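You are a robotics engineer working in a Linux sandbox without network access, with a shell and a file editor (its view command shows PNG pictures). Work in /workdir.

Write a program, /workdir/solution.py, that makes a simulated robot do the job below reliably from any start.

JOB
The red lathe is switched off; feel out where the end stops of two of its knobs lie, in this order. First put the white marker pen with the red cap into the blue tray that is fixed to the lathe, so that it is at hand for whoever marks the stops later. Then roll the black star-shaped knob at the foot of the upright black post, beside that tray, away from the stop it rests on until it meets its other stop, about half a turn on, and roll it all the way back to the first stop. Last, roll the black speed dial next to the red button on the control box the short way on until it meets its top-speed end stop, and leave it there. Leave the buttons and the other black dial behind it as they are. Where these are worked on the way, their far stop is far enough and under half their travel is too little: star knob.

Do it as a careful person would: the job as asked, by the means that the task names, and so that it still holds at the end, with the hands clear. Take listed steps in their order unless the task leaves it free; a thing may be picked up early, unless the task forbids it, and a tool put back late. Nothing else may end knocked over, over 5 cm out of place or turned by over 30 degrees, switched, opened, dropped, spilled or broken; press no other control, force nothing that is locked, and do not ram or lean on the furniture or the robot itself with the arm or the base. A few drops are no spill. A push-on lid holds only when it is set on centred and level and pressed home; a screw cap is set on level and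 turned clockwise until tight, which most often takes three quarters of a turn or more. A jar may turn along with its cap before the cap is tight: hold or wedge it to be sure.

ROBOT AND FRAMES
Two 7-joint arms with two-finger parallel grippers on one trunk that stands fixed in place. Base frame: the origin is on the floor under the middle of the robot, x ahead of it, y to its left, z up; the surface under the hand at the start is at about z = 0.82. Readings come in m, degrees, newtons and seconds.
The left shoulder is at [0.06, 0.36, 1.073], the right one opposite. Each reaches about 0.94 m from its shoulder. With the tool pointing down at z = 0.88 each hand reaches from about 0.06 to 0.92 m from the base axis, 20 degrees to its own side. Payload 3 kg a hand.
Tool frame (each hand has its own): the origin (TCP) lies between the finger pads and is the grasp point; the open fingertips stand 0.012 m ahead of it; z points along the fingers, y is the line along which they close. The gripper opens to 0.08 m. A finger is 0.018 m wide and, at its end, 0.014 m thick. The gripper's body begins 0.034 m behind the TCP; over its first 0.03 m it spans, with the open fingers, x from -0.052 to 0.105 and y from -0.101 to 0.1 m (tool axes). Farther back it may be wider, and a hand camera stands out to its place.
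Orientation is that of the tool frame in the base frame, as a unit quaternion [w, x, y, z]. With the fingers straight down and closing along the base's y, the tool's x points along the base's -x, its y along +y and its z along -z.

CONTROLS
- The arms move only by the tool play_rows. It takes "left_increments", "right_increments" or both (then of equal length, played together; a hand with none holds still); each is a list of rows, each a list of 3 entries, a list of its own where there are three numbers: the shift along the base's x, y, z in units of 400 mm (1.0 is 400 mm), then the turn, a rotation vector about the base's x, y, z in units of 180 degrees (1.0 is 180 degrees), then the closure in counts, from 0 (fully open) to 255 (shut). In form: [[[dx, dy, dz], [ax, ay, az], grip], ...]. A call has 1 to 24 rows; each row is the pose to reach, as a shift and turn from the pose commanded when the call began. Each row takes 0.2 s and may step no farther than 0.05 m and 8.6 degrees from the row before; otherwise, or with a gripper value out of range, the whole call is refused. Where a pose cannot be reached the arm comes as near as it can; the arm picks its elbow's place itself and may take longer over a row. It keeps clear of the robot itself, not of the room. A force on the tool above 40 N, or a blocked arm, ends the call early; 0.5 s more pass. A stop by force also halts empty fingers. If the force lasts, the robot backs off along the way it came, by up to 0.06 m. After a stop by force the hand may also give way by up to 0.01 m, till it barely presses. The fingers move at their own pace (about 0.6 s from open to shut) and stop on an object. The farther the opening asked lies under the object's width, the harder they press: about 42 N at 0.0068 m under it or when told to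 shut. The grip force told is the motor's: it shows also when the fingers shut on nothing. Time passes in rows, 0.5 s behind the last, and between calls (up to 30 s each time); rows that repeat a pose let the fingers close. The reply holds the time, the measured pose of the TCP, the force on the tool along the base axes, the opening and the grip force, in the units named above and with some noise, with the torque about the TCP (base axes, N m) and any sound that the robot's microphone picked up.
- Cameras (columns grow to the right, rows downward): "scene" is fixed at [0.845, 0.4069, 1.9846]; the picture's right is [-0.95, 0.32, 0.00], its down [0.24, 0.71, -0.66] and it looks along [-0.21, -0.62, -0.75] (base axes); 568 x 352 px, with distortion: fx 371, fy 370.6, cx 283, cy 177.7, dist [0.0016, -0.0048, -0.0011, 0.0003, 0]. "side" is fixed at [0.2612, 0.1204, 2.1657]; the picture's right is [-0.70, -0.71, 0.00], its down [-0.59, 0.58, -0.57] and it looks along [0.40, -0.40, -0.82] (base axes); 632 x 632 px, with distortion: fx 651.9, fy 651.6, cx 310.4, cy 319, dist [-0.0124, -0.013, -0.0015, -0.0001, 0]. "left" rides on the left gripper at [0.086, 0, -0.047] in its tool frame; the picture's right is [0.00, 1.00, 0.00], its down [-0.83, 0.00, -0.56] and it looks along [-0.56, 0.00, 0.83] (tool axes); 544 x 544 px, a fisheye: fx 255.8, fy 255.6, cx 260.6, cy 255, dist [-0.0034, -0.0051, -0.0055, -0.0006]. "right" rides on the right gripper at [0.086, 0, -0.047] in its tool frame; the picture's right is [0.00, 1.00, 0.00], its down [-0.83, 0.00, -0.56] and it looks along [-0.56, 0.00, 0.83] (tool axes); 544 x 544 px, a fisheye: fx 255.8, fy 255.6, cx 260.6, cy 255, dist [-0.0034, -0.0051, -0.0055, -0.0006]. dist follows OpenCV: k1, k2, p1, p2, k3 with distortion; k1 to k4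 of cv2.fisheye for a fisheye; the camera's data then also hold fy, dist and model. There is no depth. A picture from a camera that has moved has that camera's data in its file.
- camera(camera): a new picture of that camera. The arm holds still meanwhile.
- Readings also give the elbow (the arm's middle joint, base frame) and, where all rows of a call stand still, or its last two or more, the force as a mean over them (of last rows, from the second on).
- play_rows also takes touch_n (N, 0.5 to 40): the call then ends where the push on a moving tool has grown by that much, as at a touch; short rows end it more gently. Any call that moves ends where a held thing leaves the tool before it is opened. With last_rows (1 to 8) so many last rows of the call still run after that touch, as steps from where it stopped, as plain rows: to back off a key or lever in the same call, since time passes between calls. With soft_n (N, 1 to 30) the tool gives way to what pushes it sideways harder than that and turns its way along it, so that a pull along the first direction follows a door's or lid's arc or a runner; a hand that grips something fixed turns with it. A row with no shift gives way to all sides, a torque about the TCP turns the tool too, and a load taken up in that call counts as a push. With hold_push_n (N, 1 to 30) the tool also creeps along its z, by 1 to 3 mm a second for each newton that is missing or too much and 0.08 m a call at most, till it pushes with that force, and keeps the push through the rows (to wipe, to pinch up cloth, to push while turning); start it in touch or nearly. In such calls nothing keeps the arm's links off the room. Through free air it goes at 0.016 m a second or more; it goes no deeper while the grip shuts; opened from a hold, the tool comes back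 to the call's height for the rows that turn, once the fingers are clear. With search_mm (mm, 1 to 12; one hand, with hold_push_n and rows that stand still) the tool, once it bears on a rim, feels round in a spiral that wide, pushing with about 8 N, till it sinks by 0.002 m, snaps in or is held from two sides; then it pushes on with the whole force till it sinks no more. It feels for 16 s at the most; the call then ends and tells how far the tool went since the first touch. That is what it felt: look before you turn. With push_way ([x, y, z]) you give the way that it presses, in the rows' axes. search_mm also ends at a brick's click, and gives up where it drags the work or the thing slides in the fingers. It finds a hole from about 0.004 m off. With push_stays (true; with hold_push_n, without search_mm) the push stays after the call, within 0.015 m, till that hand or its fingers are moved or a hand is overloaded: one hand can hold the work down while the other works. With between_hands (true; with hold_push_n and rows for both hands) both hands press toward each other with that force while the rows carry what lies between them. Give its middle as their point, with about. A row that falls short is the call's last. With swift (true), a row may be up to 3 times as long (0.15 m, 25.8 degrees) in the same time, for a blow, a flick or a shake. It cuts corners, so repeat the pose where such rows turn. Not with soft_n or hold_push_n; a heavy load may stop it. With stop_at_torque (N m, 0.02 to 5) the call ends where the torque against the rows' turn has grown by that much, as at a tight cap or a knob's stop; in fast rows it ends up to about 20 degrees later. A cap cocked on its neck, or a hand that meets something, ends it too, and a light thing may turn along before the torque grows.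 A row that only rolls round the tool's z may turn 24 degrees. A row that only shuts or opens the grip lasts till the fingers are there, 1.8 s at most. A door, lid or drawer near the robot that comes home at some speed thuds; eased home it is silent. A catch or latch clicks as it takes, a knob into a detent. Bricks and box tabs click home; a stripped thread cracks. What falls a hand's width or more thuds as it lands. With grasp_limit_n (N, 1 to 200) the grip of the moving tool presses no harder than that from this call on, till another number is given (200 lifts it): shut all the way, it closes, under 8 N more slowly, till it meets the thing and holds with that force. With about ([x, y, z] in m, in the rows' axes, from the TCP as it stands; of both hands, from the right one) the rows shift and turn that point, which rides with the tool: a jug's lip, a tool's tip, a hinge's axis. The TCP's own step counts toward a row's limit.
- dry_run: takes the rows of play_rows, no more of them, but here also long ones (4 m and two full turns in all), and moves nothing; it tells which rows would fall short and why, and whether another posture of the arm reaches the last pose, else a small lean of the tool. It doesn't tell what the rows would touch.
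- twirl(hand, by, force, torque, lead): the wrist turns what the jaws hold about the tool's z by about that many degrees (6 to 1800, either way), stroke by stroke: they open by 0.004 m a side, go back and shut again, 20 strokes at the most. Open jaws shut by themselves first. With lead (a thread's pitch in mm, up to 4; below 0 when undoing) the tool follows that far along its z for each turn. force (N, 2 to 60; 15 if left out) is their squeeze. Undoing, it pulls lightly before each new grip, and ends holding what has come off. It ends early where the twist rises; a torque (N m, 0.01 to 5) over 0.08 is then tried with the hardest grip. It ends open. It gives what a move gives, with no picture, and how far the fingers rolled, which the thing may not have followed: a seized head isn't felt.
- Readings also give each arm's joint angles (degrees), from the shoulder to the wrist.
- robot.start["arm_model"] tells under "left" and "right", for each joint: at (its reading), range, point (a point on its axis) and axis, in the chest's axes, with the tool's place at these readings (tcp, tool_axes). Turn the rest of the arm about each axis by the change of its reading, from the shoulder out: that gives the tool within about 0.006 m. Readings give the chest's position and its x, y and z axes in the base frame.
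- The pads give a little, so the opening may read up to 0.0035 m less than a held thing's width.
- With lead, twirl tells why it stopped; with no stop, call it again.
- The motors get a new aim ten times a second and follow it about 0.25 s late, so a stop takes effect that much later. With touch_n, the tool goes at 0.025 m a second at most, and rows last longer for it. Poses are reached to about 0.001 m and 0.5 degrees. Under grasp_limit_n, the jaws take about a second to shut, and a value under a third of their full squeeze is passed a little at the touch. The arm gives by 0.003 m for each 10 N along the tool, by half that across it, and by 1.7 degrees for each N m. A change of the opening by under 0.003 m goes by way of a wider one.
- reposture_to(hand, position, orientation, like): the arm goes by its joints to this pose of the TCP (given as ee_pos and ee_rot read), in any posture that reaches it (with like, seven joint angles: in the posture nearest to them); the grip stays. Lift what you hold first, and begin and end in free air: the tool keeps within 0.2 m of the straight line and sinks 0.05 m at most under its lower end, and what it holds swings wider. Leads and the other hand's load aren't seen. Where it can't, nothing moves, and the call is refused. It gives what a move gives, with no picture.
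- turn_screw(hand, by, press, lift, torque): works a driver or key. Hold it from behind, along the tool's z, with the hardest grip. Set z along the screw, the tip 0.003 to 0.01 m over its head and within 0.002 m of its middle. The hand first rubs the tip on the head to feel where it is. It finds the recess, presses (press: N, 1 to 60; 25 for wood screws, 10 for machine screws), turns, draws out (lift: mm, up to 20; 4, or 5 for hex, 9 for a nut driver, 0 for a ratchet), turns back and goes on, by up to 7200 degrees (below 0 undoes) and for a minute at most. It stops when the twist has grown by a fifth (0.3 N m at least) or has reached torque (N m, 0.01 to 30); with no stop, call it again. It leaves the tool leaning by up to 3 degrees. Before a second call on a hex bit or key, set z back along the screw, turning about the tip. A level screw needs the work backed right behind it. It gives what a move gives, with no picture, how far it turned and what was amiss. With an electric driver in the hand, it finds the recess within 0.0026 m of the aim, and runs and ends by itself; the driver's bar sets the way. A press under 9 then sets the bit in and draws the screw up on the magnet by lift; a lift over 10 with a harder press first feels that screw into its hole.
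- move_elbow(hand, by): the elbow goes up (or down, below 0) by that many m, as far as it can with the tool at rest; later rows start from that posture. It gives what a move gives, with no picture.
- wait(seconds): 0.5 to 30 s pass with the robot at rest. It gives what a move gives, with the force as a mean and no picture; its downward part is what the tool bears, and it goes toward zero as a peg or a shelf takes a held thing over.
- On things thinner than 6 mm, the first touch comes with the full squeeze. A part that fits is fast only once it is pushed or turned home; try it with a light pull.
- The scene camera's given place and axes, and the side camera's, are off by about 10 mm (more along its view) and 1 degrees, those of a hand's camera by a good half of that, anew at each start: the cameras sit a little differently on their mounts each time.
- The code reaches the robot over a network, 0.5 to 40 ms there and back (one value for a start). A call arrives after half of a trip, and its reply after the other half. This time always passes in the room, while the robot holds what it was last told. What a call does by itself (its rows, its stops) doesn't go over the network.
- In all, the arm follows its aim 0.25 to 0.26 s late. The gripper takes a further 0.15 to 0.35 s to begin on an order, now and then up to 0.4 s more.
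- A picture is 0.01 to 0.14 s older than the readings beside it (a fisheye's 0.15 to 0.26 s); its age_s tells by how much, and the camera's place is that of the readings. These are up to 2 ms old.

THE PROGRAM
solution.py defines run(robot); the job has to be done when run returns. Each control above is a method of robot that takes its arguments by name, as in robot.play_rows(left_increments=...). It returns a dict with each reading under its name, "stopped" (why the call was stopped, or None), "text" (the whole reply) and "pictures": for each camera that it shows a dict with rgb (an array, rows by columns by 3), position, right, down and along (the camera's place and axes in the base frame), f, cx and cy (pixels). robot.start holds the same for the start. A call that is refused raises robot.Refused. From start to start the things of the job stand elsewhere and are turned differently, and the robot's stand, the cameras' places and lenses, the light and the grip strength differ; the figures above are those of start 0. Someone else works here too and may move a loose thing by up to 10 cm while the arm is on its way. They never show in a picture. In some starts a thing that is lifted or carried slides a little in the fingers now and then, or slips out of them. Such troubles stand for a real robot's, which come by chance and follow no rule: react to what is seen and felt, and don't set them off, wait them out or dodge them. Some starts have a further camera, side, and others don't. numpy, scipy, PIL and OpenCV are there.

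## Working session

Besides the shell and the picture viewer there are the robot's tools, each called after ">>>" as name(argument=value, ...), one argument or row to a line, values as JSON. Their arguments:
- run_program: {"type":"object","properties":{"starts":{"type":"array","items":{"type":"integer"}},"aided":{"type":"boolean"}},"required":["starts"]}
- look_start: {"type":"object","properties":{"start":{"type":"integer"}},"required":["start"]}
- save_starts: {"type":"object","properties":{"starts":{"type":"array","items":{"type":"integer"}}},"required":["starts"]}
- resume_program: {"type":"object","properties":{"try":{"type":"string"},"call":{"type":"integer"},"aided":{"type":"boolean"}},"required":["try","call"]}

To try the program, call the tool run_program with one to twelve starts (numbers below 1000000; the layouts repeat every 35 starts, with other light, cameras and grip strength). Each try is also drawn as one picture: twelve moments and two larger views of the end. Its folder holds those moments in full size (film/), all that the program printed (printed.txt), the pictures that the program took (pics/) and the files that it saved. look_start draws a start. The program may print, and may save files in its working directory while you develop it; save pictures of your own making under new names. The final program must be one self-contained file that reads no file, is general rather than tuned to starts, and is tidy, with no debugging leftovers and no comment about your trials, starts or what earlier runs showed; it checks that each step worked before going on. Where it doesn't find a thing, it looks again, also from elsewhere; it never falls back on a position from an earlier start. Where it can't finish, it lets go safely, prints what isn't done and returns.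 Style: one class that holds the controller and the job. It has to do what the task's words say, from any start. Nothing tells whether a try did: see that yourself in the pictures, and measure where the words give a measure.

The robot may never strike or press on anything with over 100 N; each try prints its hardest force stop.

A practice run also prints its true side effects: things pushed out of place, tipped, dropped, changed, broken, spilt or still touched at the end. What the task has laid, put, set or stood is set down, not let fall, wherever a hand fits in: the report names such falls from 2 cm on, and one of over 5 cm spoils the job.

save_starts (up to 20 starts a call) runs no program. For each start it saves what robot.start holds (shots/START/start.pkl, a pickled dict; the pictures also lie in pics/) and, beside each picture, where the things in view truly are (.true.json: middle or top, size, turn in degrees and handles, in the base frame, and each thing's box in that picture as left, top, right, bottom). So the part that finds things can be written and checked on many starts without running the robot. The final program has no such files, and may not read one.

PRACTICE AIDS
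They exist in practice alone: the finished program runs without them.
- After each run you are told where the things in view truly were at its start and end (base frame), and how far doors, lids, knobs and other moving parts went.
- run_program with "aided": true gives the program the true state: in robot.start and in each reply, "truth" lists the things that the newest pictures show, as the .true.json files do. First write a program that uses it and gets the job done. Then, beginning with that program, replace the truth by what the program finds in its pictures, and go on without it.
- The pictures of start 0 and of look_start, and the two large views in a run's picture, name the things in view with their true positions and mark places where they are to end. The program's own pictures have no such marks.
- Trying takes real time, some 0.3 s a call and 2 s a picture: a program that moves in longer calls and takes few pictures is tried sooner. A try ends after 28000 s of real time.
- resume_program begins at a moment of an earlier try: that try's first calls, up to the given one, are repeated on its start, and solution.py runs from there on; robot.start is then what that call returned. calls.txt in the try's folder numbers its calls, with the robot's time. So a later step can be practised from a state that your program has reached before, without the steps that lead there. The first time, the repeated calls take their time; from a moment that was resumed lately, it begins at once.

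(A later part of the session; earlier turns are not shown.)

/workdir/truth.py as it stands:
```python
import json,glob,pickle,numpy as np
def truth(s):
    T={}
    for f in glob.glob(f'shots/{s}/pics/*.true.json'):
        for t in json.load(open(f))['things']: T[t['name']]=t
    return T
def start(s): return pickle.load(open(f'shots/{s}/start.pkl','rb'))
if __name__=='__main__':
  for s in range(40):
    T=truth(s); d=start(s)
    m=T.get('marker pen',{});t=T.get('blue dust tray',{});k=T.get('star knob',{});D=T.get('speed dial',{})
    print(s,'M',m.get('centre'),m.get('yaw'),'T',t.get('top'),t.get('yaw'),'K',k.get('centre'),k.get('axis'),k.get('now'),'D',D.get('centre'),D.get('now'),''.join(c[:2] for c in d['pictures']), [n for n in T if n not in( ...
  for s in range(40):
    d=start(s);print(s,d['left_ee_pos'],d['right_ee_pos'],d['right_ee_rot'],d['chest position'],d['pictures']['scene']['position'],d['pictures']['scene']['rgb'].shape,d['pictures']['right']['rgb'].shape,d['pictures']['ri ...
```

View /workdir/v/a.png

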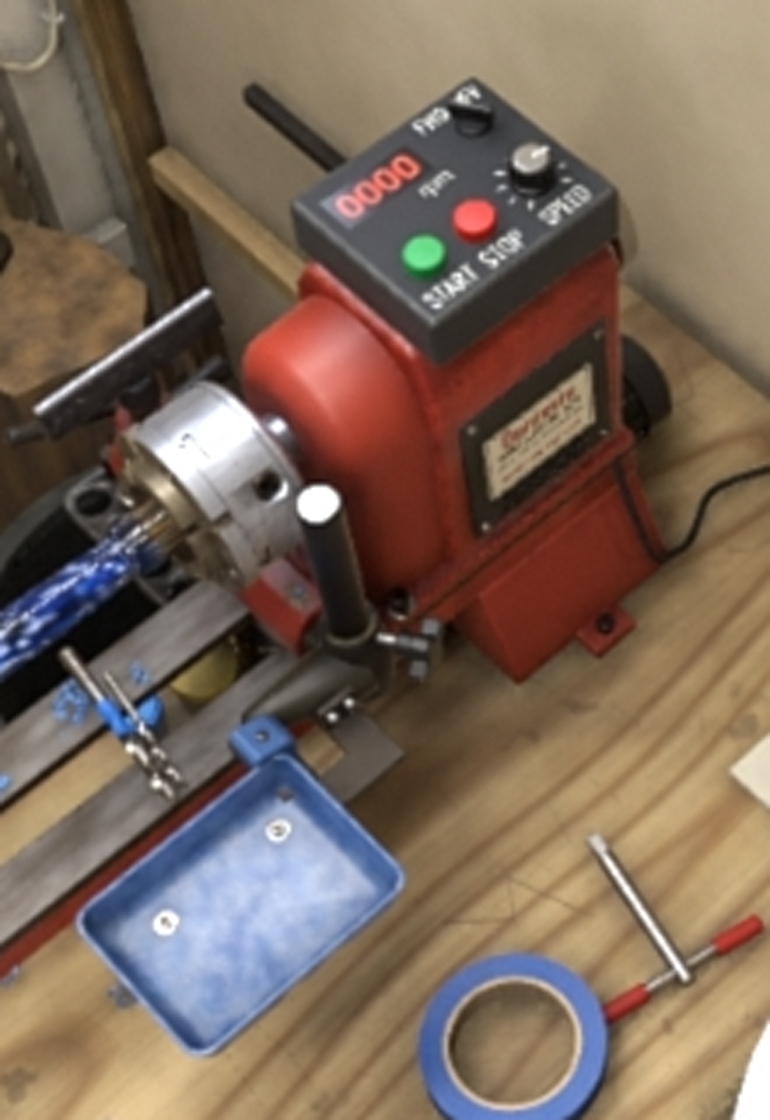

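View /workdir/v/c.png

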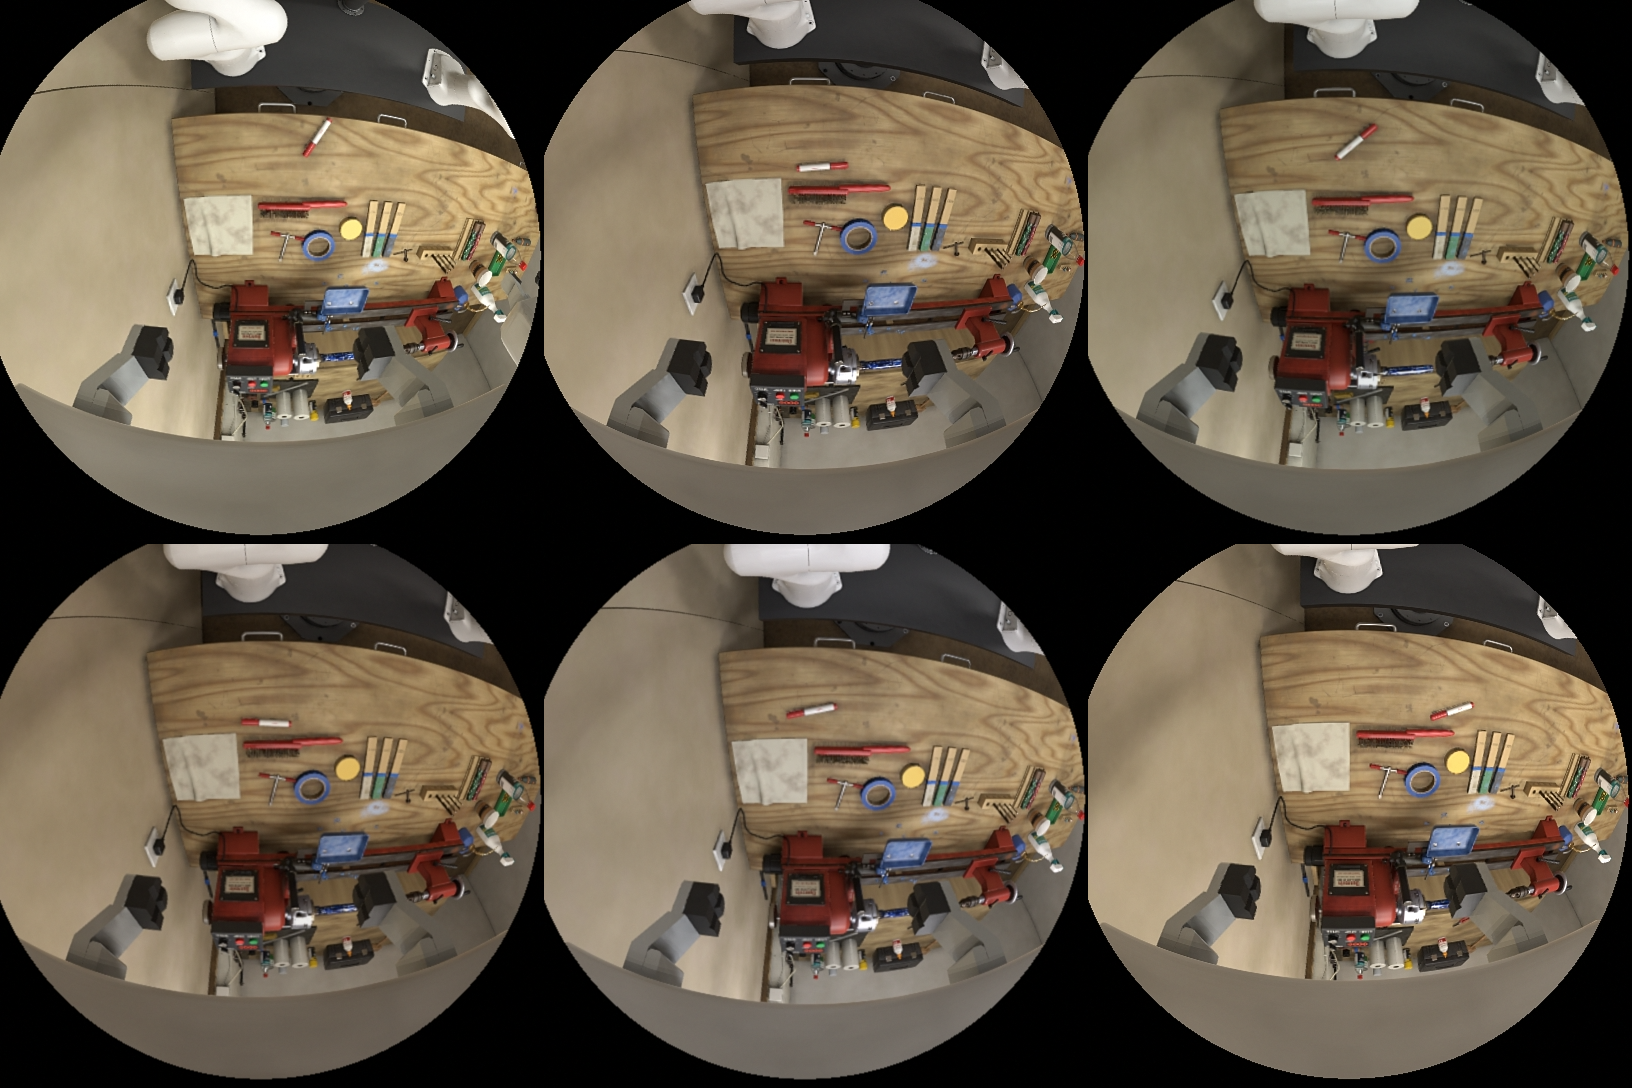

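```bash
cd /workdir; cat > base.py <<'E'
import numpy as np, cv2, pickle
from scipy.spatial.transform import Rotation as Rot
def quatR(q): return Rot.from_quat([q[1],q[2],q[3],q[0]]).as_matrix()
def Rquat(R):
    q=Rot.from_matrix(R).as_quat(); return [float(q[3]),float(q[0]),float(q[1]),float(q[2])]
def rot(axis,deg):
    a=np.array(axis,float); return Rot.from_rotvec(a/np.linalg.norm(a)*np.radians(deg)).as_matrix()
DOWN=np.diag([-1.,1,-1])
def toolR(head,pitch,roll):
    """head: heading, pitch: below horizontal, roll about the tool z (0: camera under / toward robot)"""
    return rot([0,0,1],head)@rot([0,1,0],pitch-90)@DOWN@rot([0,0,1],roll)
class B:
    def __init__(s,robot):
        s.r=robot; s.last=robot.start; s.grip={'left':0,'right':0}; s.n=0
    def pose(s,h='right'): return np.array(s.last[h+'_ee_pos']),quatR(s.last[h+'_ee_rot'])
    def show(s,tag='',h='right'):
        l=s.last; print(tag,'t',l['time'],'p',l[h+'_ee_pos'],'F',l[h+'_force'],'M',l[h+'_moment'],'op',l[h+'_opening'],l[h+'_gripper_force'],'q',l[h+'_joint angles'],'stop',l['stopped'])
    def move(s,p=None,R=None,h='right',grip=None,step=0.04,astep=8,**kw):
        if grip is not None: s.grip[h]=grip
        for _ in range(6):
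            p0,R0=s.pose(h)
            d=(np.array(p)-p0) if p is not None else np.zeros(3)
            w=Rot.from_matrix(R@R0.T).as_rotvec() if R is not None else np.zeros(3)
            n=max(1,int(np.ceil(max(np.linalg.norm(d)/step,np.degrees(np.linalg.norm(w))/astep))))
            m=min(n,24)
            rows=[[(d*i/n/0.4).tolist(),(w*i/n/np.pi).tolist(),s.grip[h]] for i in range(1,m+1)]
            s.last=s.r.play_rows(**{h+'_increments':rows},**kw)
            if s.last['stopped'] or m==n: break
        return s.last
    def snap(s,tag,cams=('right',)):
        for c in cams:
            r=s.r.camera(camera=c)
            d={k:v for k,v in r.items() if k!='text'}
            pickle.dump(d,open(f'snap_{tag}_{c}.pkl','wb'))
        return r
E
cat base.py > solution.py; cat >> solution.py <<'E'
def run(robot):
    b=B(robot)
    def go(tag,p,R,cams=('right',)):
        b.move(p,R); b.show(tag); r=b.snap(tag,cams); return r
    b.move([0.30,0.30,1.42],None,h='left'); b.show('left','left'); print(b.last['text']); print(b.last.keys(), b.last['pictures'].keys())
    r=go('a',[0.45,-0.25,1.25],toolR(0,90,0)); print(r['text'],r.keys())
    go('b',[0.62,-0.25,1.25],toolR(0,80,0))
    go('c',[0.70,-0.10,1.15],toolR(0,90,0))
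    go('d',[0.70,-0.25,1.10],toolR(10,70,0))
    go('e',[0.70,-0.25,1.15],toolR(10,50,-90))
    go('f',[0.72,-0.33,1.30],toolR(0,30,-180))
    go('g',[0.83,-0.39,1.30],toolR(0,25,-180),('right','side','scene'))
    go('h',[0.70,-0.30,1.15],toolR(20,20,-180))
    go('i',[0.70,-0.30,1.05],toolR(30,0,-180))
    go('j',[0.76,-0.271,1.0],toolR(30,0,-180),('right','side','scene'))
E
python3 -c "
import cv2,numpy as np
a=cv2.imread('shots/0/pics/000_scene.png')[0:220,320:568]
cv2.imwrite('v/a.png',cv2.resize(a,None,fx=3.5,fy=3.5,interpolation=cv2.INTER_CUBIC))"
```

```text
(no output)
```

>>> run_program(
  starts=[0],
  aided=true,
)

```text
start 0: the program ran to its end; ended at 22 s after 25 calls; force stops 0; side effects: none; picture: runs/003_start0/film.png
truly, at the start (base frame, m): marker pen middle [0.328, -0.349, 0.829], turned 92.0 degrees; blue dust tray top [0.798, -0.05, 0.968], turned -90.0 degrees; star knob middle [0.846, -0.222, 0.998], turned to 180.0 degrees (shut 0.0, open 180.0); speed dial middle [0.923, -0.397, 1.216], turned to 235.0 degrees (shut 0.0, open 270.0)
truly, at the end (base frame, m): marker pen middle [0.328, -0.349, 0.829], turned 92.0 degrees; blue dust tray top [0.798, -0.05, 0.968], turned -90.0 degrees; star knob middle [0.846, -0.222, 0.998], turned to 180.0 degrees (shut 0.0, open 180.0); speed dial middle [0.923, -0.397, 1.216], turned to 235.0 degrees (shut 0.0, open 270.0); accessory post middle [0.884, -0.2, 1.047], slid to -0.0 (shut 0.0, open 0.035); green start button middle [0.919, -0.316, 1.213], slid to -0.0 (shut 0.0, open 0.004); red stop button middle [0.919, -0.352, 1.213], slid to -0.0 (shut 0.0, open 0.004); chuck screw middle [0.916, -0.187, 1.132], turned to 853.3 degrees (shut 0.0, open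 1440.0); four-jaw chuck middle [0.95, -0.235, 1.105], turned to -0.0 degrees (shut 0.0, open 360.0); first chuck jaw middle [0.914, -0.153, 1.101], slid to 0.008 (shut 0.0, open 0.014); fourth chuck jaw middle [0.946, -0.153, 1.141], slid to 0.008 (shut 0.0, open 0.014); second chuck jaw middle [0.954, -0.153, 1.069], slid to 0.008 (shut 0.0, open 0.014); direction switch middle [0.976, -0.401, 1.215], turned to 0.0 degrees (shut 0.0, open 60.0); wood lathe plug middle [0.75, -0.588, 1.02], turned -180.0 degrees; tee handle jaw key middle [0.694, -0.248, 0.826], turned -102.0 degrees; tool rest banjo middle [0.943, -0.167, 0.973], slid to -0.0 (shut -0.05, open 0.012)
truly, parts that move: star knob turns from 0 (shut) to 180 (open) degrees: 180 at the start, 180 to 180 on the way, 180 at the end; speed dial turns from 0 (shut) to 270 (open) degrees: 235 at the start, 235 to 235 on the way, 235 at the end; green start button slides from 0 (shut) to 4 (open) mm: -0 at the start, -0 to -0 on the way, -0 at the end; red stop button slides from 0 (shut) to 4 (open) mm: -0 at the start, -0 to -0 on the way, -0 at the end; chuck screw turns from 0 (shut) to 1440 (open) degrees: 853.3 at the start, 853.3 to 853.3 on the way, 853.3 at the end; accessory post slides from 0 (shut) to 35 (open) mm: -0 at the start, -0 to -0 on the way, -0 at the end; first chuck jaw slides from 0 (shut) to 14 (open) mm: 8 at the start, 8 to 8 on the way, 8 at the end; fourth chuck jaw slides from 0 (shut) to 14 (open) mm: 8 at the start, 8 to 8 on the way, 8 at the end

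right_joint angles: [2.2, -26.5, 3.4, 86.4, 1.7, 120.1, 6.1]
right_elbow: [-0.0056, -0.3599, 1.3905]
left joints allow a turn about the tool's z of: [330.0, -250.0]
chest position: [0.0001, -0.0005, 1.0729]
chest axes: [[1.0, 0.0, 0.0], [0.0, 1.0, 0.0004], [0.0, -0.0004, 1.0]]
dict_keys(['stopped', 'text', 'time', 'left_ee_pos', 'left_ee_rot', 'left_force', 'left_moment', 'left_opening', 'left_gripper_force', 'left_joint angles', 'left_elbow', 'right_ee_pos', 'right_ee_rot', 'right_force', 'right_moment', 'right_opening', 'right_gripper_force', 'right_joint angles', 'right_elbow', "left joints allow a turn about the tool's z of", 'chest position', 'chest axes', 'truth', 'pictures']) dict_keys([])
a t 4.1 p [0.4492, -0.2492, 1.2507] F [-0.2, 1.1, 0.1] M [-0.05, -0.06, 0.03] op 0.0799 0.1 q [3.7, -27.4, 9.2, 119.4, 4.2, 87.8, 11.8] stop None
taken dict_keys(['stopped', 'text', 'taken', 'truth', 'pictures'])
b t 5.7 p [0.6204, -0.2489, 1.2499] F [-0.9, 0.6, -0.1] M [-0.02, -0.03, 0.02] op 0.0799 0.0 q [1.8, -4.2, 9.6, 99.8, -1.2, 74.5, 11.7] stop None
c t 7.2 p [0.7004, -0.1018, 1.15] F [-0.3, -0.7, 1.2] M [0.02, -0.06, -0.01] op 0.0799 0.2 q [11.5, 26.3, 14.5, 71.3, -6.6, 83.1, 25.4] stop None
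d t 8.6 p [0.6989, -0.2485, 1.1003] F [-0.1, 0.7, 0.0] M [-0.07, 0.0, -0.04] op 0.0799 0.1 q [-1.0, 7.0, 11.3, 111.8, -1.7, 41.7, 0.6] stop None
e t 11.7 p [0.7005, -0.2503, 1.1495] F [0.6, 0.4, 0.0] M [-0.03, 0.01, 0.0] op 0.0799 0.0 q [-3.2, -0.2, 13.0, 122.8, 1.1, 17.3, -91.0] stop None
f t 14.6 p [0.7201, -0.3309, 1.3002] F [-0.1, -0.1, -0.1] M [-0.02, 0.01, 0.02] op 0.0799 0.0 q [0.0, -5.7, 1.7, 117.6, -9.2, 8.3, -169.9] stop None
g t 16.0 p [0.8307, -0.3894, 1.3008] F [-0.5, -0.6, -0.7] M [0.0, -0.02, -0.05] op 0.0799 0.0 q [-4.5, 14.2, 3.3, 95.2, 7.1, 6.0, -188.4] stop None
h t 18.0 p [0.6986, -0.2988, 1.1497] F [0.1, 1.4, 0.3] M [0.0, -0.02, 0.0] op 0.0799 0.1 q [-74.3, 23.0, 79.8, 134.8, -12.8, -25.4, -195.0] stop None
i t 20.0 p [0.6982, -0.296, 1.1405] F [-0.7, 0.0, -1.0] M [0.02, -0.01, 0.0] op 0.0799 0.1 q [-70.4, 24.8, 74.6, 134.7, -19.3, -28.8, -192.1] stop stopped in row 2 (right hand): the arm was blocked (forearm on something outside); the commanded pose is now the measured one
j t 21.8 p [0.7031, -0.2942, 1.1303] F [-0.9, -0.1, 0.1] M [-0.01, -0.01, -0.01] op 0.0799 0.0 q [-63.9, 25.1, 66.8, 133.3, -23.9, -32.1, -188.7] stop stopped in row 1 (right hand): the arm was blocked (forearm on something outside); the commanded pose is now the measured one
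```

```bash
cd /workdir; ls runs/003_start0 runs/003_start0/pics | head -70; cat runs/003_start0/calls.txt | cut -c1-150; head -30 runs/003_start0/printed.txt | cut -c1-200; grep -n "allow" runs/003_start0/printed.txt | cut -c1-200
```

```text
runs/003_start0:
calls.txt
film
film.png
pics
printed.txt
snap_a_right.pkl
snap_b_right.pkl
snap_c_right.pkl
snap_d_right.pkl
snap_e_right.pkl
snap_f_right.pkl
snap_g_right.pkl
snap_g_scene.pkl
snap_g_side.pkl
snap_h_right.pkl
snap_i_right.pkl
snap_j_right.pkl
snap_j_scene.pkl
snap_j_side.pkl
solution.py

runs/003_start0/pics:
000_left.json
000_left.png
000_right.json
000_right.png
000_scene.json
000_scene.png
000_side.json
000_side.png
003_right.json
003_right.png
006_right.json
006_right.png
008_right.json
008_right.png
010_right.json
010_right.png
013_right.json
013_right.png
015_right.json
015_right.png
017_right.json
017_right.png
018_side.json
018_side.png
019_scene.json
019_scene.png
021_right.json
021_right.png
023_right.json
023_right.png
026_right.json
026_right.png
027_side.json
027_side.png
028_scene.json
028_scene.png
1 2.4 s play_rows
2 4.1 s play_rows
3 4.1 s camera
4 5.7 s play_rows
5 5.7 s camera
6 7.2 s play_rows
7 7.2 s camera
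8 8.6 s play_rows
9 8.6 s camera
10 11.7 s play_rows
11 11.7 s camera
12 14.6 s play_rows
13 14.6 s camera
14 16.0 s play_rows
15 16.0 s camera
16 16.0 s camera
17 16.1 s camera
18 18.0 s play_rows
19 18.0 s camera
20 20.0 s play_rows
21 20.1 s camera
22 21.8 s play_rows
23 21.8 s camera
24 21.9 s camera
25 21.9 s camera
left t 2.4 p [0.299, 0.3, 1.4199] F [0.2, -0.4, -0.6] M [0.03, -0.01, -0.01] op 0.0801 0.0 q [44.7, -41.9, -12.7, 100.3, -9.6, 120.4, 30.1] stop None
time: 2.4
left_ee_pos: [0.299, 0.3, 1.4199]
left_ee_rot: [0.0, 0.001, 1.0, -0.002]
left_force: [0.2, -0.4, -0.6]
left_moment: [0.03, -0.01, -0.01]
left_opening: 0.0801
left_gripper_force: 0.0
left_joint angles: [44.7, -41.9, -12.7, 100.3, -9.6, 120.4, 30.1]
left_elbow: [-0.0348, 0.4761, 1.3633]
right_ee_pos: [0.369, -0.316, 1.4492]
right_ee_rot: [0.0, 0.0, 1.0, 0.0]
right_force: [-0.6, -1.3, -0.1]
right_moment: [0.04, 0.01, 0.0]
right_opening: 0.0799
right_gripper_force: 0.1
right_joint angles: [2.2, -26.5, 3.4, 86.4, 1.7, 120.1, 6.1]
right_elbow: [-0.0056, -0.3599, 1.3905]
left joints allow a turn about the tool's z of: [330.0, -250.0]
chest position: [0.0001, -0.0005, 1.0729]
chest axes: [[1.0, 0.0, 0.0], [0.0, 1.0, 0.0004], [0.0, -0.0004, 1.0]]
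dict_keys(['stopped', 'text', 'time', 'left_ee_pos', 'left_ee_rot', 'left_force', 'left_moment', 'left_opening', 'left_gripper_force', 'left_joint angles', 'left_elbow', 'right_ee_pos', 'right_ee_rot'
a t 4.1 p [0.4492, -0.2492, 1.2507] F [-0.2, 1.1, 0.1] M [-0.05, -0.06, 0.03] op 0.0799 0.1 q [3.7, -27.4, 9.2, 119.4, 4.2, 87.8, 11.8] stop None
taken dict_keys(['stopped', 'text', 'taken', 'truth', 'pictures'])
b t 5.7 p [0.6204, -0.2489, 1.2499] F [-0.9, 0.6, -0.1] M [-0.02, -0.03, 0.02] op 0.0799 0.0 q [1.8, -4.2, 9.6, 99.8, -1.2, 74.5, 11.7] stop None
c t 7.2 p [0.7004, -0.1018, 1.15] F [-0.3, -0.7, 1.2] M [0.02, -0.06, -0.01] op 0.0799 0.2 q [11.5, 26.3, 14.5, 71.3, -6.6, 83.1, 25.4] stop None
d t 8.6 p [0.6989, -0.2485, 1.1003] F [-0.1, 0.7, 0.0] M [-0.07, 0.0, -0.04] op 0.0799 0.1 q [-1.0, 7.0, 11.3, 111.8, -1.7, 41.7, 0.6] stop None
e t 11.7 p [0.7005, -0.2503, 1.1495] F [0.6, 0.4, 0.0] M [-0.03, 0.01, 0.0] op 0.0799 0.0 q [-3.2, -0.2, 13.0, 122.8, 1.1, 17.3, -91.0] stop None
f t 14.6 p [0.7201, -0.3309, 1.3002] F [-0.1, -0.1, -0.1] M [-0.02, 0.01, 0.02] op 0.0799 0.0 q [0.0, -5.7, 1.7, 117.6, -9.2, 8.3, -169.9] stop None
g t 16.0 p [0.8307, -0.3894, 1.3008] F [-0.5, -0.6, -0.7] M [0.0, -0.02, -0.05] op 0.0799 0.0 q [-4.5, 14.2, 3.3, 95.2, 7.1, 6.0, -188.4] stop None
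19:left joints allow a turn about the tool's z of: [330.0, -250.0]
22:dict_keys(['stopped', 'text', 'time', 'left_ee_pos', 'left_ee_rot', 'left_force', 'left_moment', 'left_opening', 'left_gripper_force', 'left_joint angles', 'left_elbow', 'right_ee_pos', 'right_ee_r
```

View /workdir/runs/003_start0/film.png

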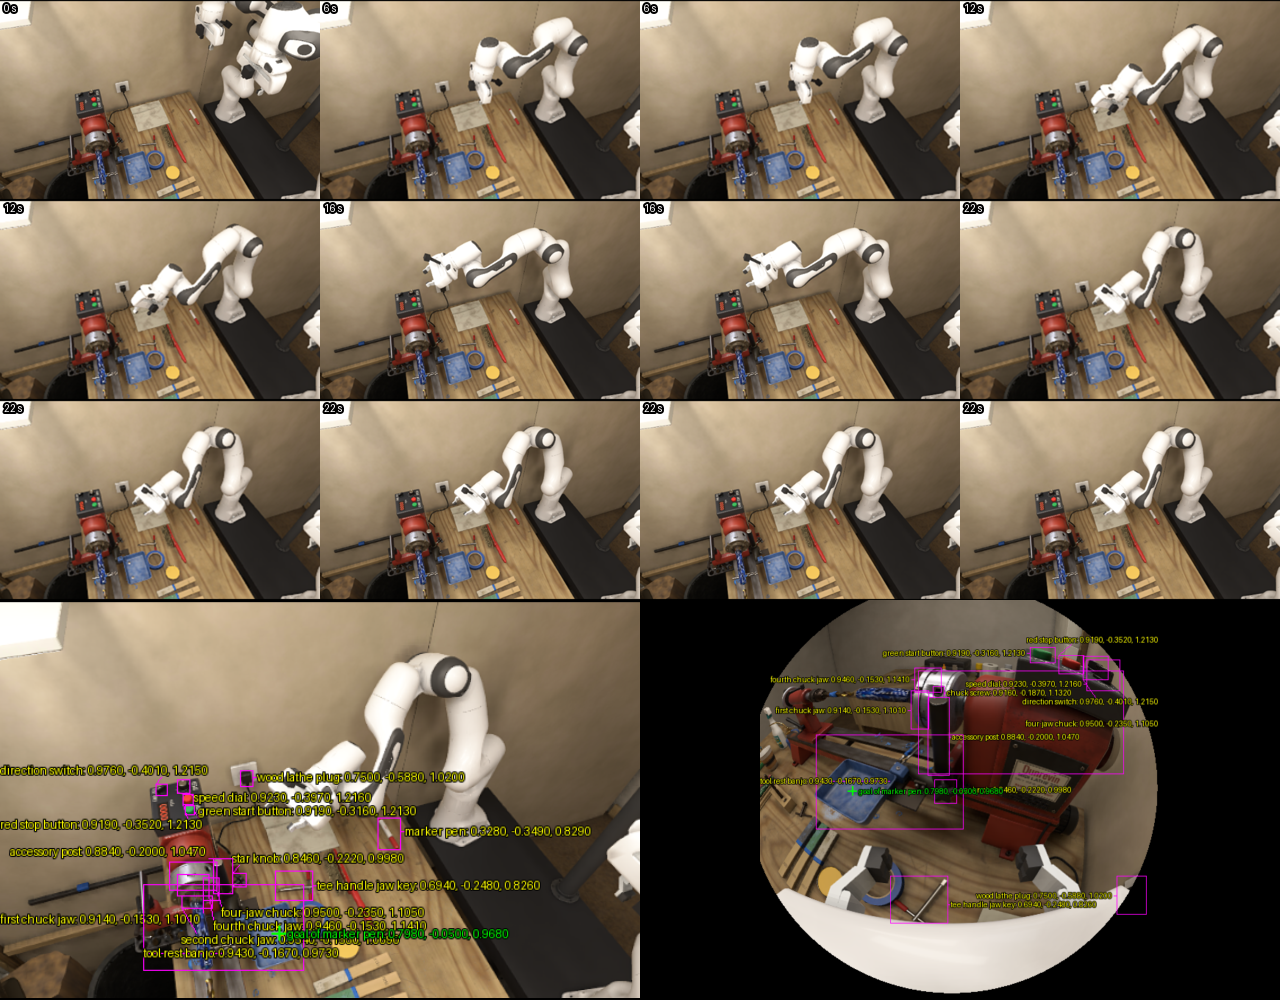

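```bash
cd /workdir; python3 -c "
import cv2,numpy as np
P='runs/003_start0/pics/%03d_right.png'
ims=[cv2.imread(P%s) for s in (6,8,10,13,15,17)]
cv2.imwrite('v/c.png',np.vstack([np.hstack(ims[:3]),np.hstack(ims[3:])]))
a=cv2.imread('runs/003_start0/pics/018_side.png')[130:430,170:500]
cv2.imwrite('v/a.png',cv2.resize(a,None,fx=3,fy=3,interpolation=cv2.INTER_CUBIC))
"
```

```text
(no output)
```

View /workdir/v/c.png

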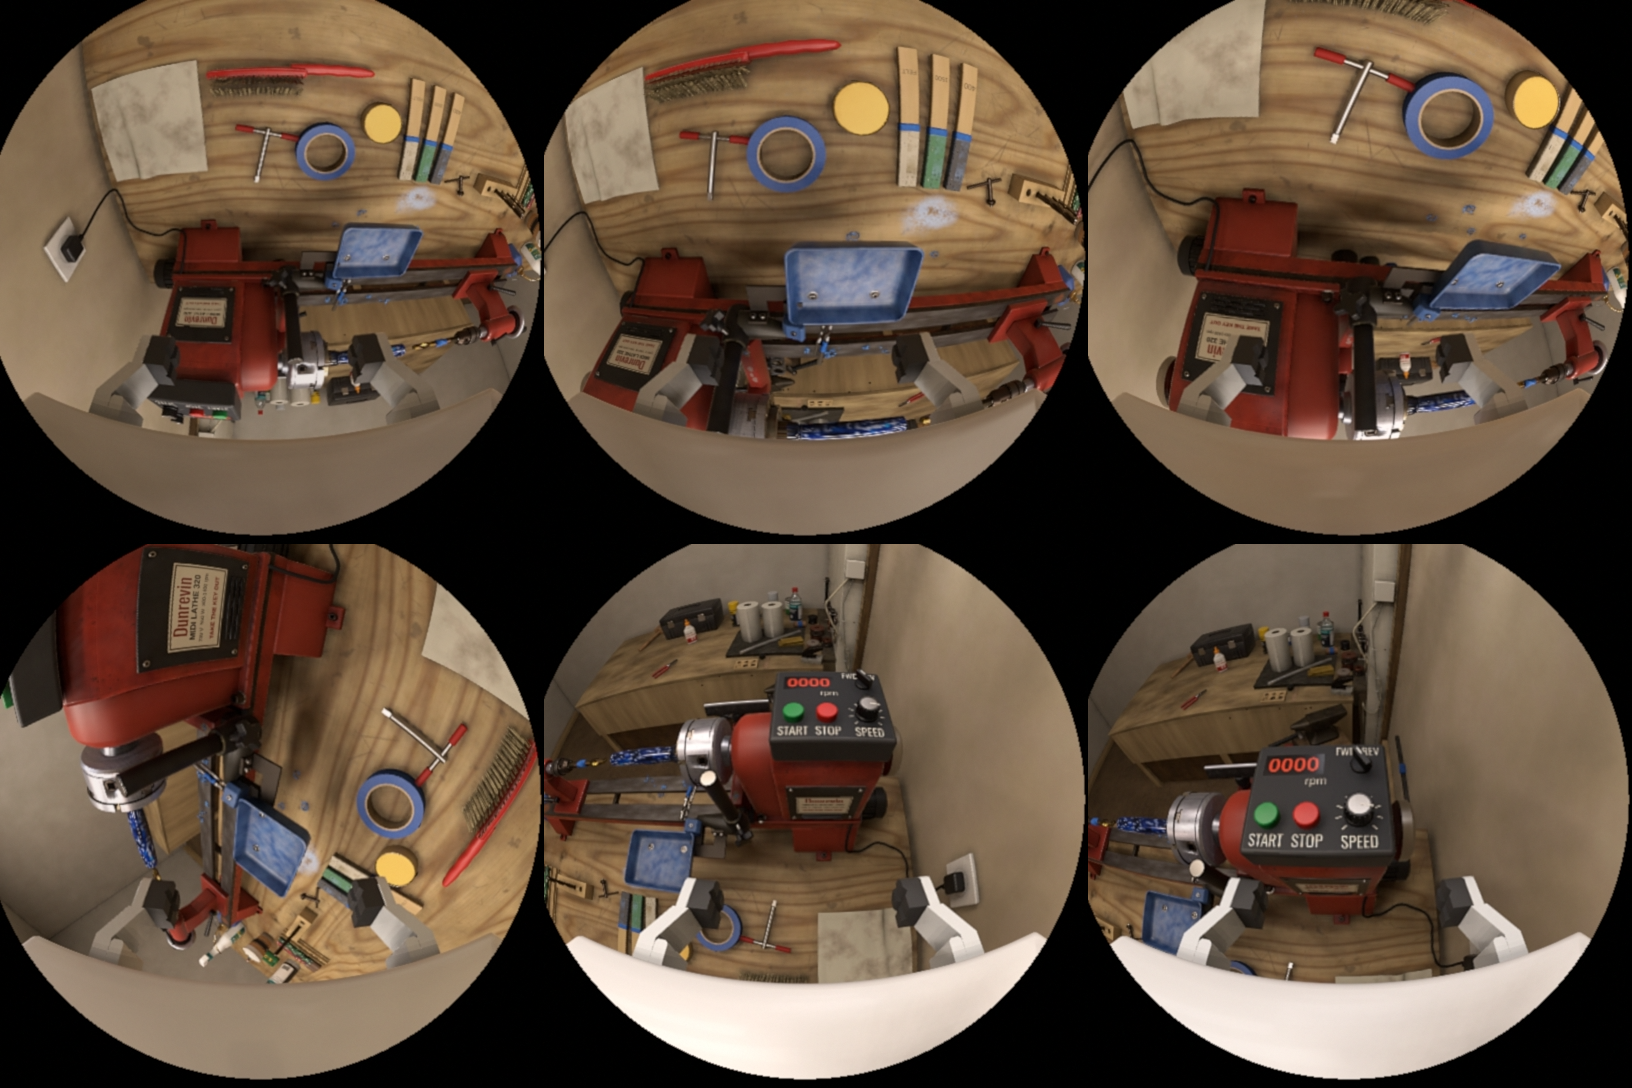

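View /workdir/v/a.png

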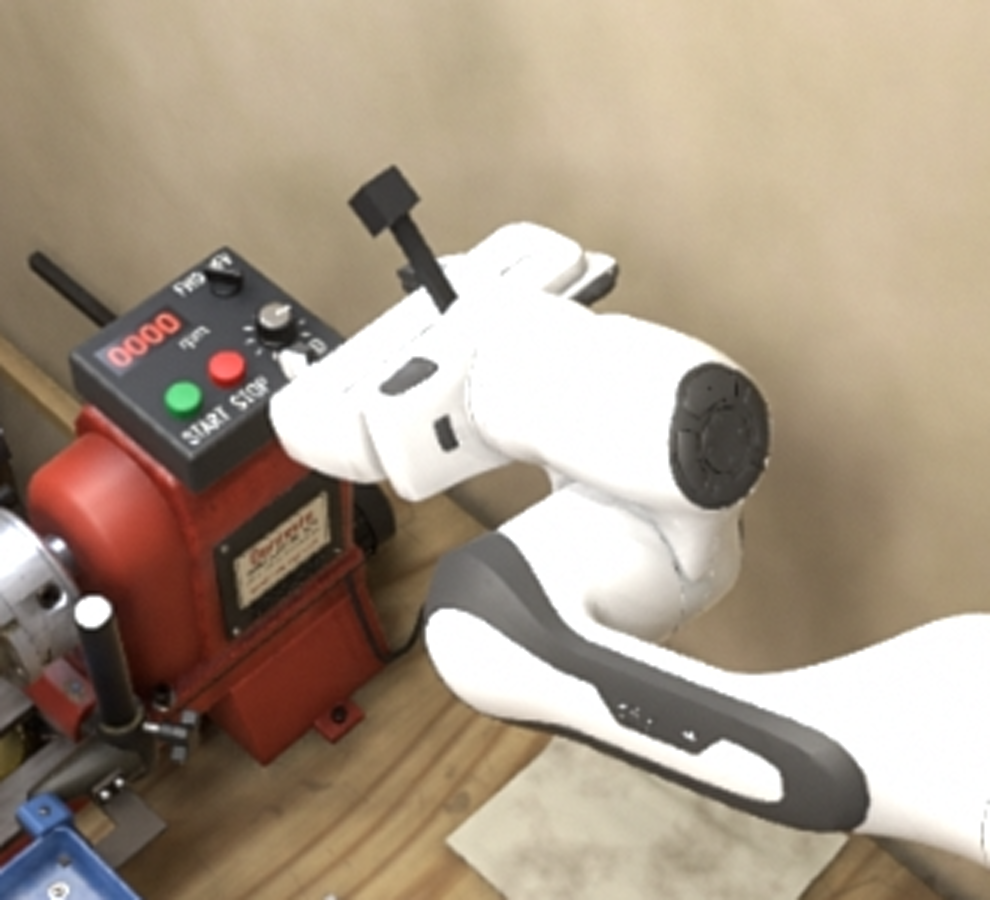

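```bash
cd /workdir; cat > kin.py <<'E'
import numpy as np
from base import *
from truth import *
from scipy.optimize import least_squares
S0=start(0); M=S0['arm_model']['right']; CH=np.array([0,0,1.073])
AT=np.array(M['at']);RNG=np.array(M['range']);PT=np.array(M['point']);AX=np.array(M['axis']);AX/=np.linalg.norm(AX,axis=1)[:,None]
def fk(q):
    R=np.eye(3);t=CH.copy();pts=[];axs=[]
    for i in range(7):
        pts.append(R@PT[i]+t);axs.append(R@AX[i])
        Ri=cv2.Rodrigues(AX[i]*np.radians(q[i]-AT[i]))[0]
        t=t+R@(PT[i]-Ri@PT[i]);R=R@Ri
    return R@M['tcp']+t,R@np.array(M['tool_axes']).T,np.array(pts),np.array(axs)
def ik(p,R,q0,w=0.002,fix=None):
    q0=np.clip(q0,RNG[:,0]+1,RNG[:,1]-1)
    def f(q):
        a,b,pts,_=fk(q)
        r=[(a-p)*100,Rot.from_matrix(b@R.T).as_rotvec()*30,(q-q0)*w*0.1]
        if fix is not None: r.append([(pts[3][1]-fix)*30])
        return np.concatenate(r)
    s=least_squares(f,q0,bounds=(RNG[:,0],RNG[:,1]),x_scale=50)
    return s.x,np.linalg.norm(s.fun[:6])
if __name__=='__main__':
    np.set_printoptions(precision=3,suppress=True,linewidth=160)
    a=fk(np.array([-70.4, 24.8, 74.6, 134.7, -19.3, -28.8, -192.1]));print(a[0],a[2])
    rng=np.random.default_rng(0)
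    for dy in (0.05,-0.1):
      for back in (0,0.08):
        p=np.array([0.843,-0.223+dy,0.998])-back*np.array([.866,.5,0])
        print('dy',dy,'back',back)
        for ey in (-0.40,-0.33,-0.25,-0.15):
          seen=[]
          for q5 in (-140,-70,0,70,140):
            q,e=ik(p,toolR(30,0,-90),np.array([0,20,0,90,q5,30,-90.]),fix=ey)
            if e>.2:
                q,e=ik(p,toolR(30,0,-90),np.array([0,20,0,90,q5,30,90.]),fix=ey)
            if e<.2 and not any(np.abs(q[4:6]-s[4:6]).max()<5 for s in seen):
                seen.append(q); pts=fk(q)[2]; print(' ',ey,q.round(0),pts[3],pts[4])
E
python3 kin.py
```

```text
[ 0.698 -0.295  1.14 ] [[ 0.06  -0.36   1.073]
 [ 0.06  -0.36   1.073]
 [ 0.104 -0.485  1.36 ]
 [ 0.186 -0.477  1.351]
 [ 0.484 -0.361  1.122]
 [ 0.484 -0.361  1.122]
 [ 0.609 -0.331  1.171]]
dy 0.05 back 0
  -0.4 [-19.  44.  36.  92. 146.  36.  93.] [ 0.33  -0.4    1.253] [ 0.661 -0.272  1.086]
  -0.33 [  4.  38.   8.  94. 151.  44. 107.] [ 0.316 -0.33   1.273] [ 0.651 -0.254  1.082]
dy 0.05 back 0.08
  -0.4 [-21.  30.  31. 112. 148.  47.  97.] [ 0.281 -0.4    1.31 ] [ 0.589 -0.307  1.085]
  -0.33 [  9.  26.  -1. 113. 151.  53. 109.] [ 0.271 -0.33   1.32 ] [ 0.58  -0.292  1.081]
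  -0.25 [ 38.  30. -32. 115. 157.  59. 119.] [ 0.26  -0.261  1.311] [ 0.572 -0.278  1.074]
dy -0.1 back 0
  -0.4 [-13.  36.  12.  98. 134.  49. 115.] [ 0.309 -0.4    1.281] [ 0.645 -0.394  1.077]
dy -0.1 back 0.08
  -0.4 [-13.  26.   5. 114. 134.  59. 116.] [ 0.269 -0.4    1.321] [ 0.575 -0.434  1.077]
  -0.15 [  56.   61.  -72.  120.  164.   85. -209.] [ 0.286 -0.163  1.202] [ 0.556 -0.399  1.042]
```

```bash
cd /workdir; cat > t.py <<'E'
from kin import *
np.set_printoptions(precision=3,suppress=True,linewidth=160)
K=np.array([0.846,-0.222,0.998]);A=np.array([.866,.5,0])
for dy in (0.05,0,-0.1):
  for p,R in [(K-0.14*A+[0,dy,0.15],toolR(30,10,-180)),(K-0.14*A+[0,dy,0.],toolR(30,0,-180)),(K+[0,dy,0],toolR(30,0,-180))]:
    for ey in (-0.40,-0.36,-0.30):
      q,e=ik(p,R,np.array([0,20,0,100,140,40,10.]),fix=ey+dy*0.7); pts=fk(q)[2]
      print(dy,p,round(e,2),q.round(0),pts[3],pts[4])
E
python3 t.py
cat base.py > solution.py; cat >> solution.py <<'E'
def run(robot):
    b=B(robot)
    def go(tag,p,R,cams=('right',)):
        b.move(p,R); b.show(tag); print('   elbow',b.last['right_elbow']); r=b.snap(tag,cams); return r
    b.move([0.30,0.30,1.42],None,h='left')
    go('a',[0.50,-0.20,1.20],toolR(0,90,0))
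    go('b',[0.68,-0.10,1.12],toolR(0,85,0))
    go('c',[0.77,-0.12,1.08],toolR(10,70,90))
    go('d',[0.74,-0.02,1.10],toolR(10,70,-90))
    go('e',[0.76,-0.08,1.14],toolR(10,55,-180))
    go('f',[0.70,-0.27,1.20],toolR(10,45,-180))
    K=np.array([0.846,-0.222,0.998]);A=np.array([.866,.5,0])
    b.last=robot.reposture_to(hand='right',position=(K-0.14*A+[0,0,0.15]).tolist(),orientation=Rquat(toolR(30,10,-180)),like=[0,10,0,120,140,40,15])
    print(b.last['text']); b.snap('g',('right','scene'))
    go('h',K-0.14*A,toolR(30,0,-180))
    go('i',K-0.08*A,toolR(30,0,-180),('right','side','scene'))
    go('j',K-0.08*A,toolR(30,0,-270))
    go('k',K-0.08*A,toolR(30,0,-360))
    go('l',K-0.04*A,toolR(30,0,-360))
    go('m',K-0.04*A,toolR(30,0,-270))
    go('n',K-0.04*A,toolR(30,0,-180),('right','side'))
    go('o',K-0.04*A,toolR(30,0,-110))
    go('p',K-0.12*A,toolR(30,0,-180))
E
```

```text
0.05 [ 0.725 -0.242  1.148] 0.0 [-35.   6.  45. 117. 133.  27.  36.] [ 0.168 -0.365  1.381] [ 0.533 -0.293  1.254]
0.05 [ 0.725 -0.242  1.148] 0.0 [ 52.   6. -45. 118. 133.  32.  43.] [ 0.161 -0.325  1.382] [ 0.528 -0.287  1.248]
0.05 [ 0.725 -0.242  1.148] 0.0 [ 83.  17. -80. 120. 134.  40.  52.] [ 0.153 -0.265  1.371] [ 0.522 -0.279  1.237]
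0.05 [ 0.725 -0.242  0.998] 0.0 [ -7.  20.  12. 125. 148.  56.  15.] [ 0.243 -0.365  1.344] [ 0.534 -0.326  1.083]
0.05 [ 0.725 -0.242  0.998] 0.0 [ 17.  20. -12. 125. 151.  60.  20.] [ 0.239 -0.325  1.344] [ 0.53  -0.319  1.081]
0.05 [ 0.725 -0.242  0.998] 0.0 [ 45.  25. -42. 126. 155.  65.  29.] [ 0.232 -0.265  1.334] [ 0.524 -0.309  1.075]
0.05 [ 0.846 -0.172  0.998] 0.0 [ -8.  40.  23.  92. 148.  40.  10.] [ 0.325 -0.365  1.264] [ 0.659 -0.262  1.085]
0.05 [ 0.846 -0.172  0.998] 0.0 [  6.  38.   6.  93. 151.  44.  18.] [ 0.317 -0.325  1.271] [ 0.653 -0.252  1.082]
0.05 [ 0.846 -0.172  0.998] 0.0 [ 27.  39. -20.  95. 156.  49.  29.] [ 0.304 -0.265  1.268] [ 0.645 -0.238  1.075]
0 [ 0.725 -0.292  1.148] 0.0 [-65.  10.  71. 118. 125.  27.  37.] [ 0.165 -0.4    1.38 ] [ 0.532 -0.342  1.253]
0 [ 0.725 -0.292  1.148] 0.0 [-15.   3.  18. 119. 126.  33.  43.] [ 0.16  -0.36   1.384] [ 0.528 -0.336  1.247]
0 [ 0.725 -0.292  1.148] 0.0 [ 77.  11. -77. 121. 128.  41.  51.] [ 0.157 -0.3    1.379] [ 0.522 -0.33   1.239]
0 [ 0.725 -0.292  0.998] 0.0 [-22.  20.  22. 125. 141.  56.  15.] [ 0.24  -0.4    1.342] [ 0.534 -0.375  1.083]
0 [ 0.725 -0.292  0.998] 0.0 [  1.  19.  -2. 126. 144.  61.  21.] [ 0.24  -0.36   1.345] [ 0.53  -0.369  1.08 ]
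0 [ 0.725 -0.292  0.998] 0.0 [ 33.  22. -35. 127. 148.  67.  29.] [ 0.24  -0.3    1.339] [ 0.524 -0.359  1.075]
0 [ 0.846 -0.222  0.998] 0.0 [-17.  41.  29.  94. 141.  40.  12.] [ 0.321 -0.4    1.265] [ 0.658 -0.31   1.084]
0 [ 0.846 -0.222  0.998] 0.0 [ -4.  37.  12.  95. 145.  45.  19.] [ 0.316 -0.36   1.275] [ 0.652 -0.301  1.081]
0 [ 0.846 -0.222  0.998] 0.0 [ 18.  37. -14.  97. 150.  51.  29.] [ 0.308 -0.3    1.276] [ 0.645 -0.289  1.075]
-0.1 [ 0.725 -0.392  1.148] 0.0 [-83.  20.  82. 118. 108.  26.  42.] [ 0.155 -0.47   1.365] [ 0.528 -0.437  1.248]
-0.1 [ 0.725 -0.392  1.148] 0.0 [-78.  12.  73. 119. 111.  33.  46.] [ 0.156 -0.43   1.377] [ 0.526 -0.434  1.244]
-0.1 [ 0.725 -0.392  1.148] 0.0 [  8.   4. -17. 120. 115.  43.  51.] [ 0.162 -0.37   1.383] [ 0.522 -0.43   1.239]
-0.1 [ 0.725 -0.392  0.998] 0.0 [-48.  25.  37. 123. 126.  55.  18.] [ 0.228 -0.47   1.331] [ 0.532 -0.471  1.081]
-0.1 [ 0.725 -0.392  0.998] 0.0 [-29.  21.  18. 123. 129.  60.  23.] [ 0.236 -0.43   1.339] [ 0.529 -0.466  1.079]
-0.1 [ 0.725 -0.392  0.998] 0.0 [  5.  21. -18. 125. 134.  68.  29.] [ 0.248 -0.37   1.34 ] [ 0.524 -0.458  1.075]
-0.1 [ 0.846 -0.322  0.998] 0.0 [-35.  44.  41.  95. 126.  38.  16.] [ 0.308 -0.47   1.255] [ 0.655 -0.405  1.083]
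-0.1 [ 0.846 -0.322  0.998] 0.0 [-23.  39.  25.  96. 131.  44.  21.] [ 0.309 -0.43   1.272] [ 0.651 -0.398  1.08 ]
-0.1 [ 0.846 -0.322  0.998] 0.0 [ -2.  36.  -1.  98. 137.  53.  30.] [ 0.311 -0.37   1.281] [ 0.645 -0.388  1.074]
```

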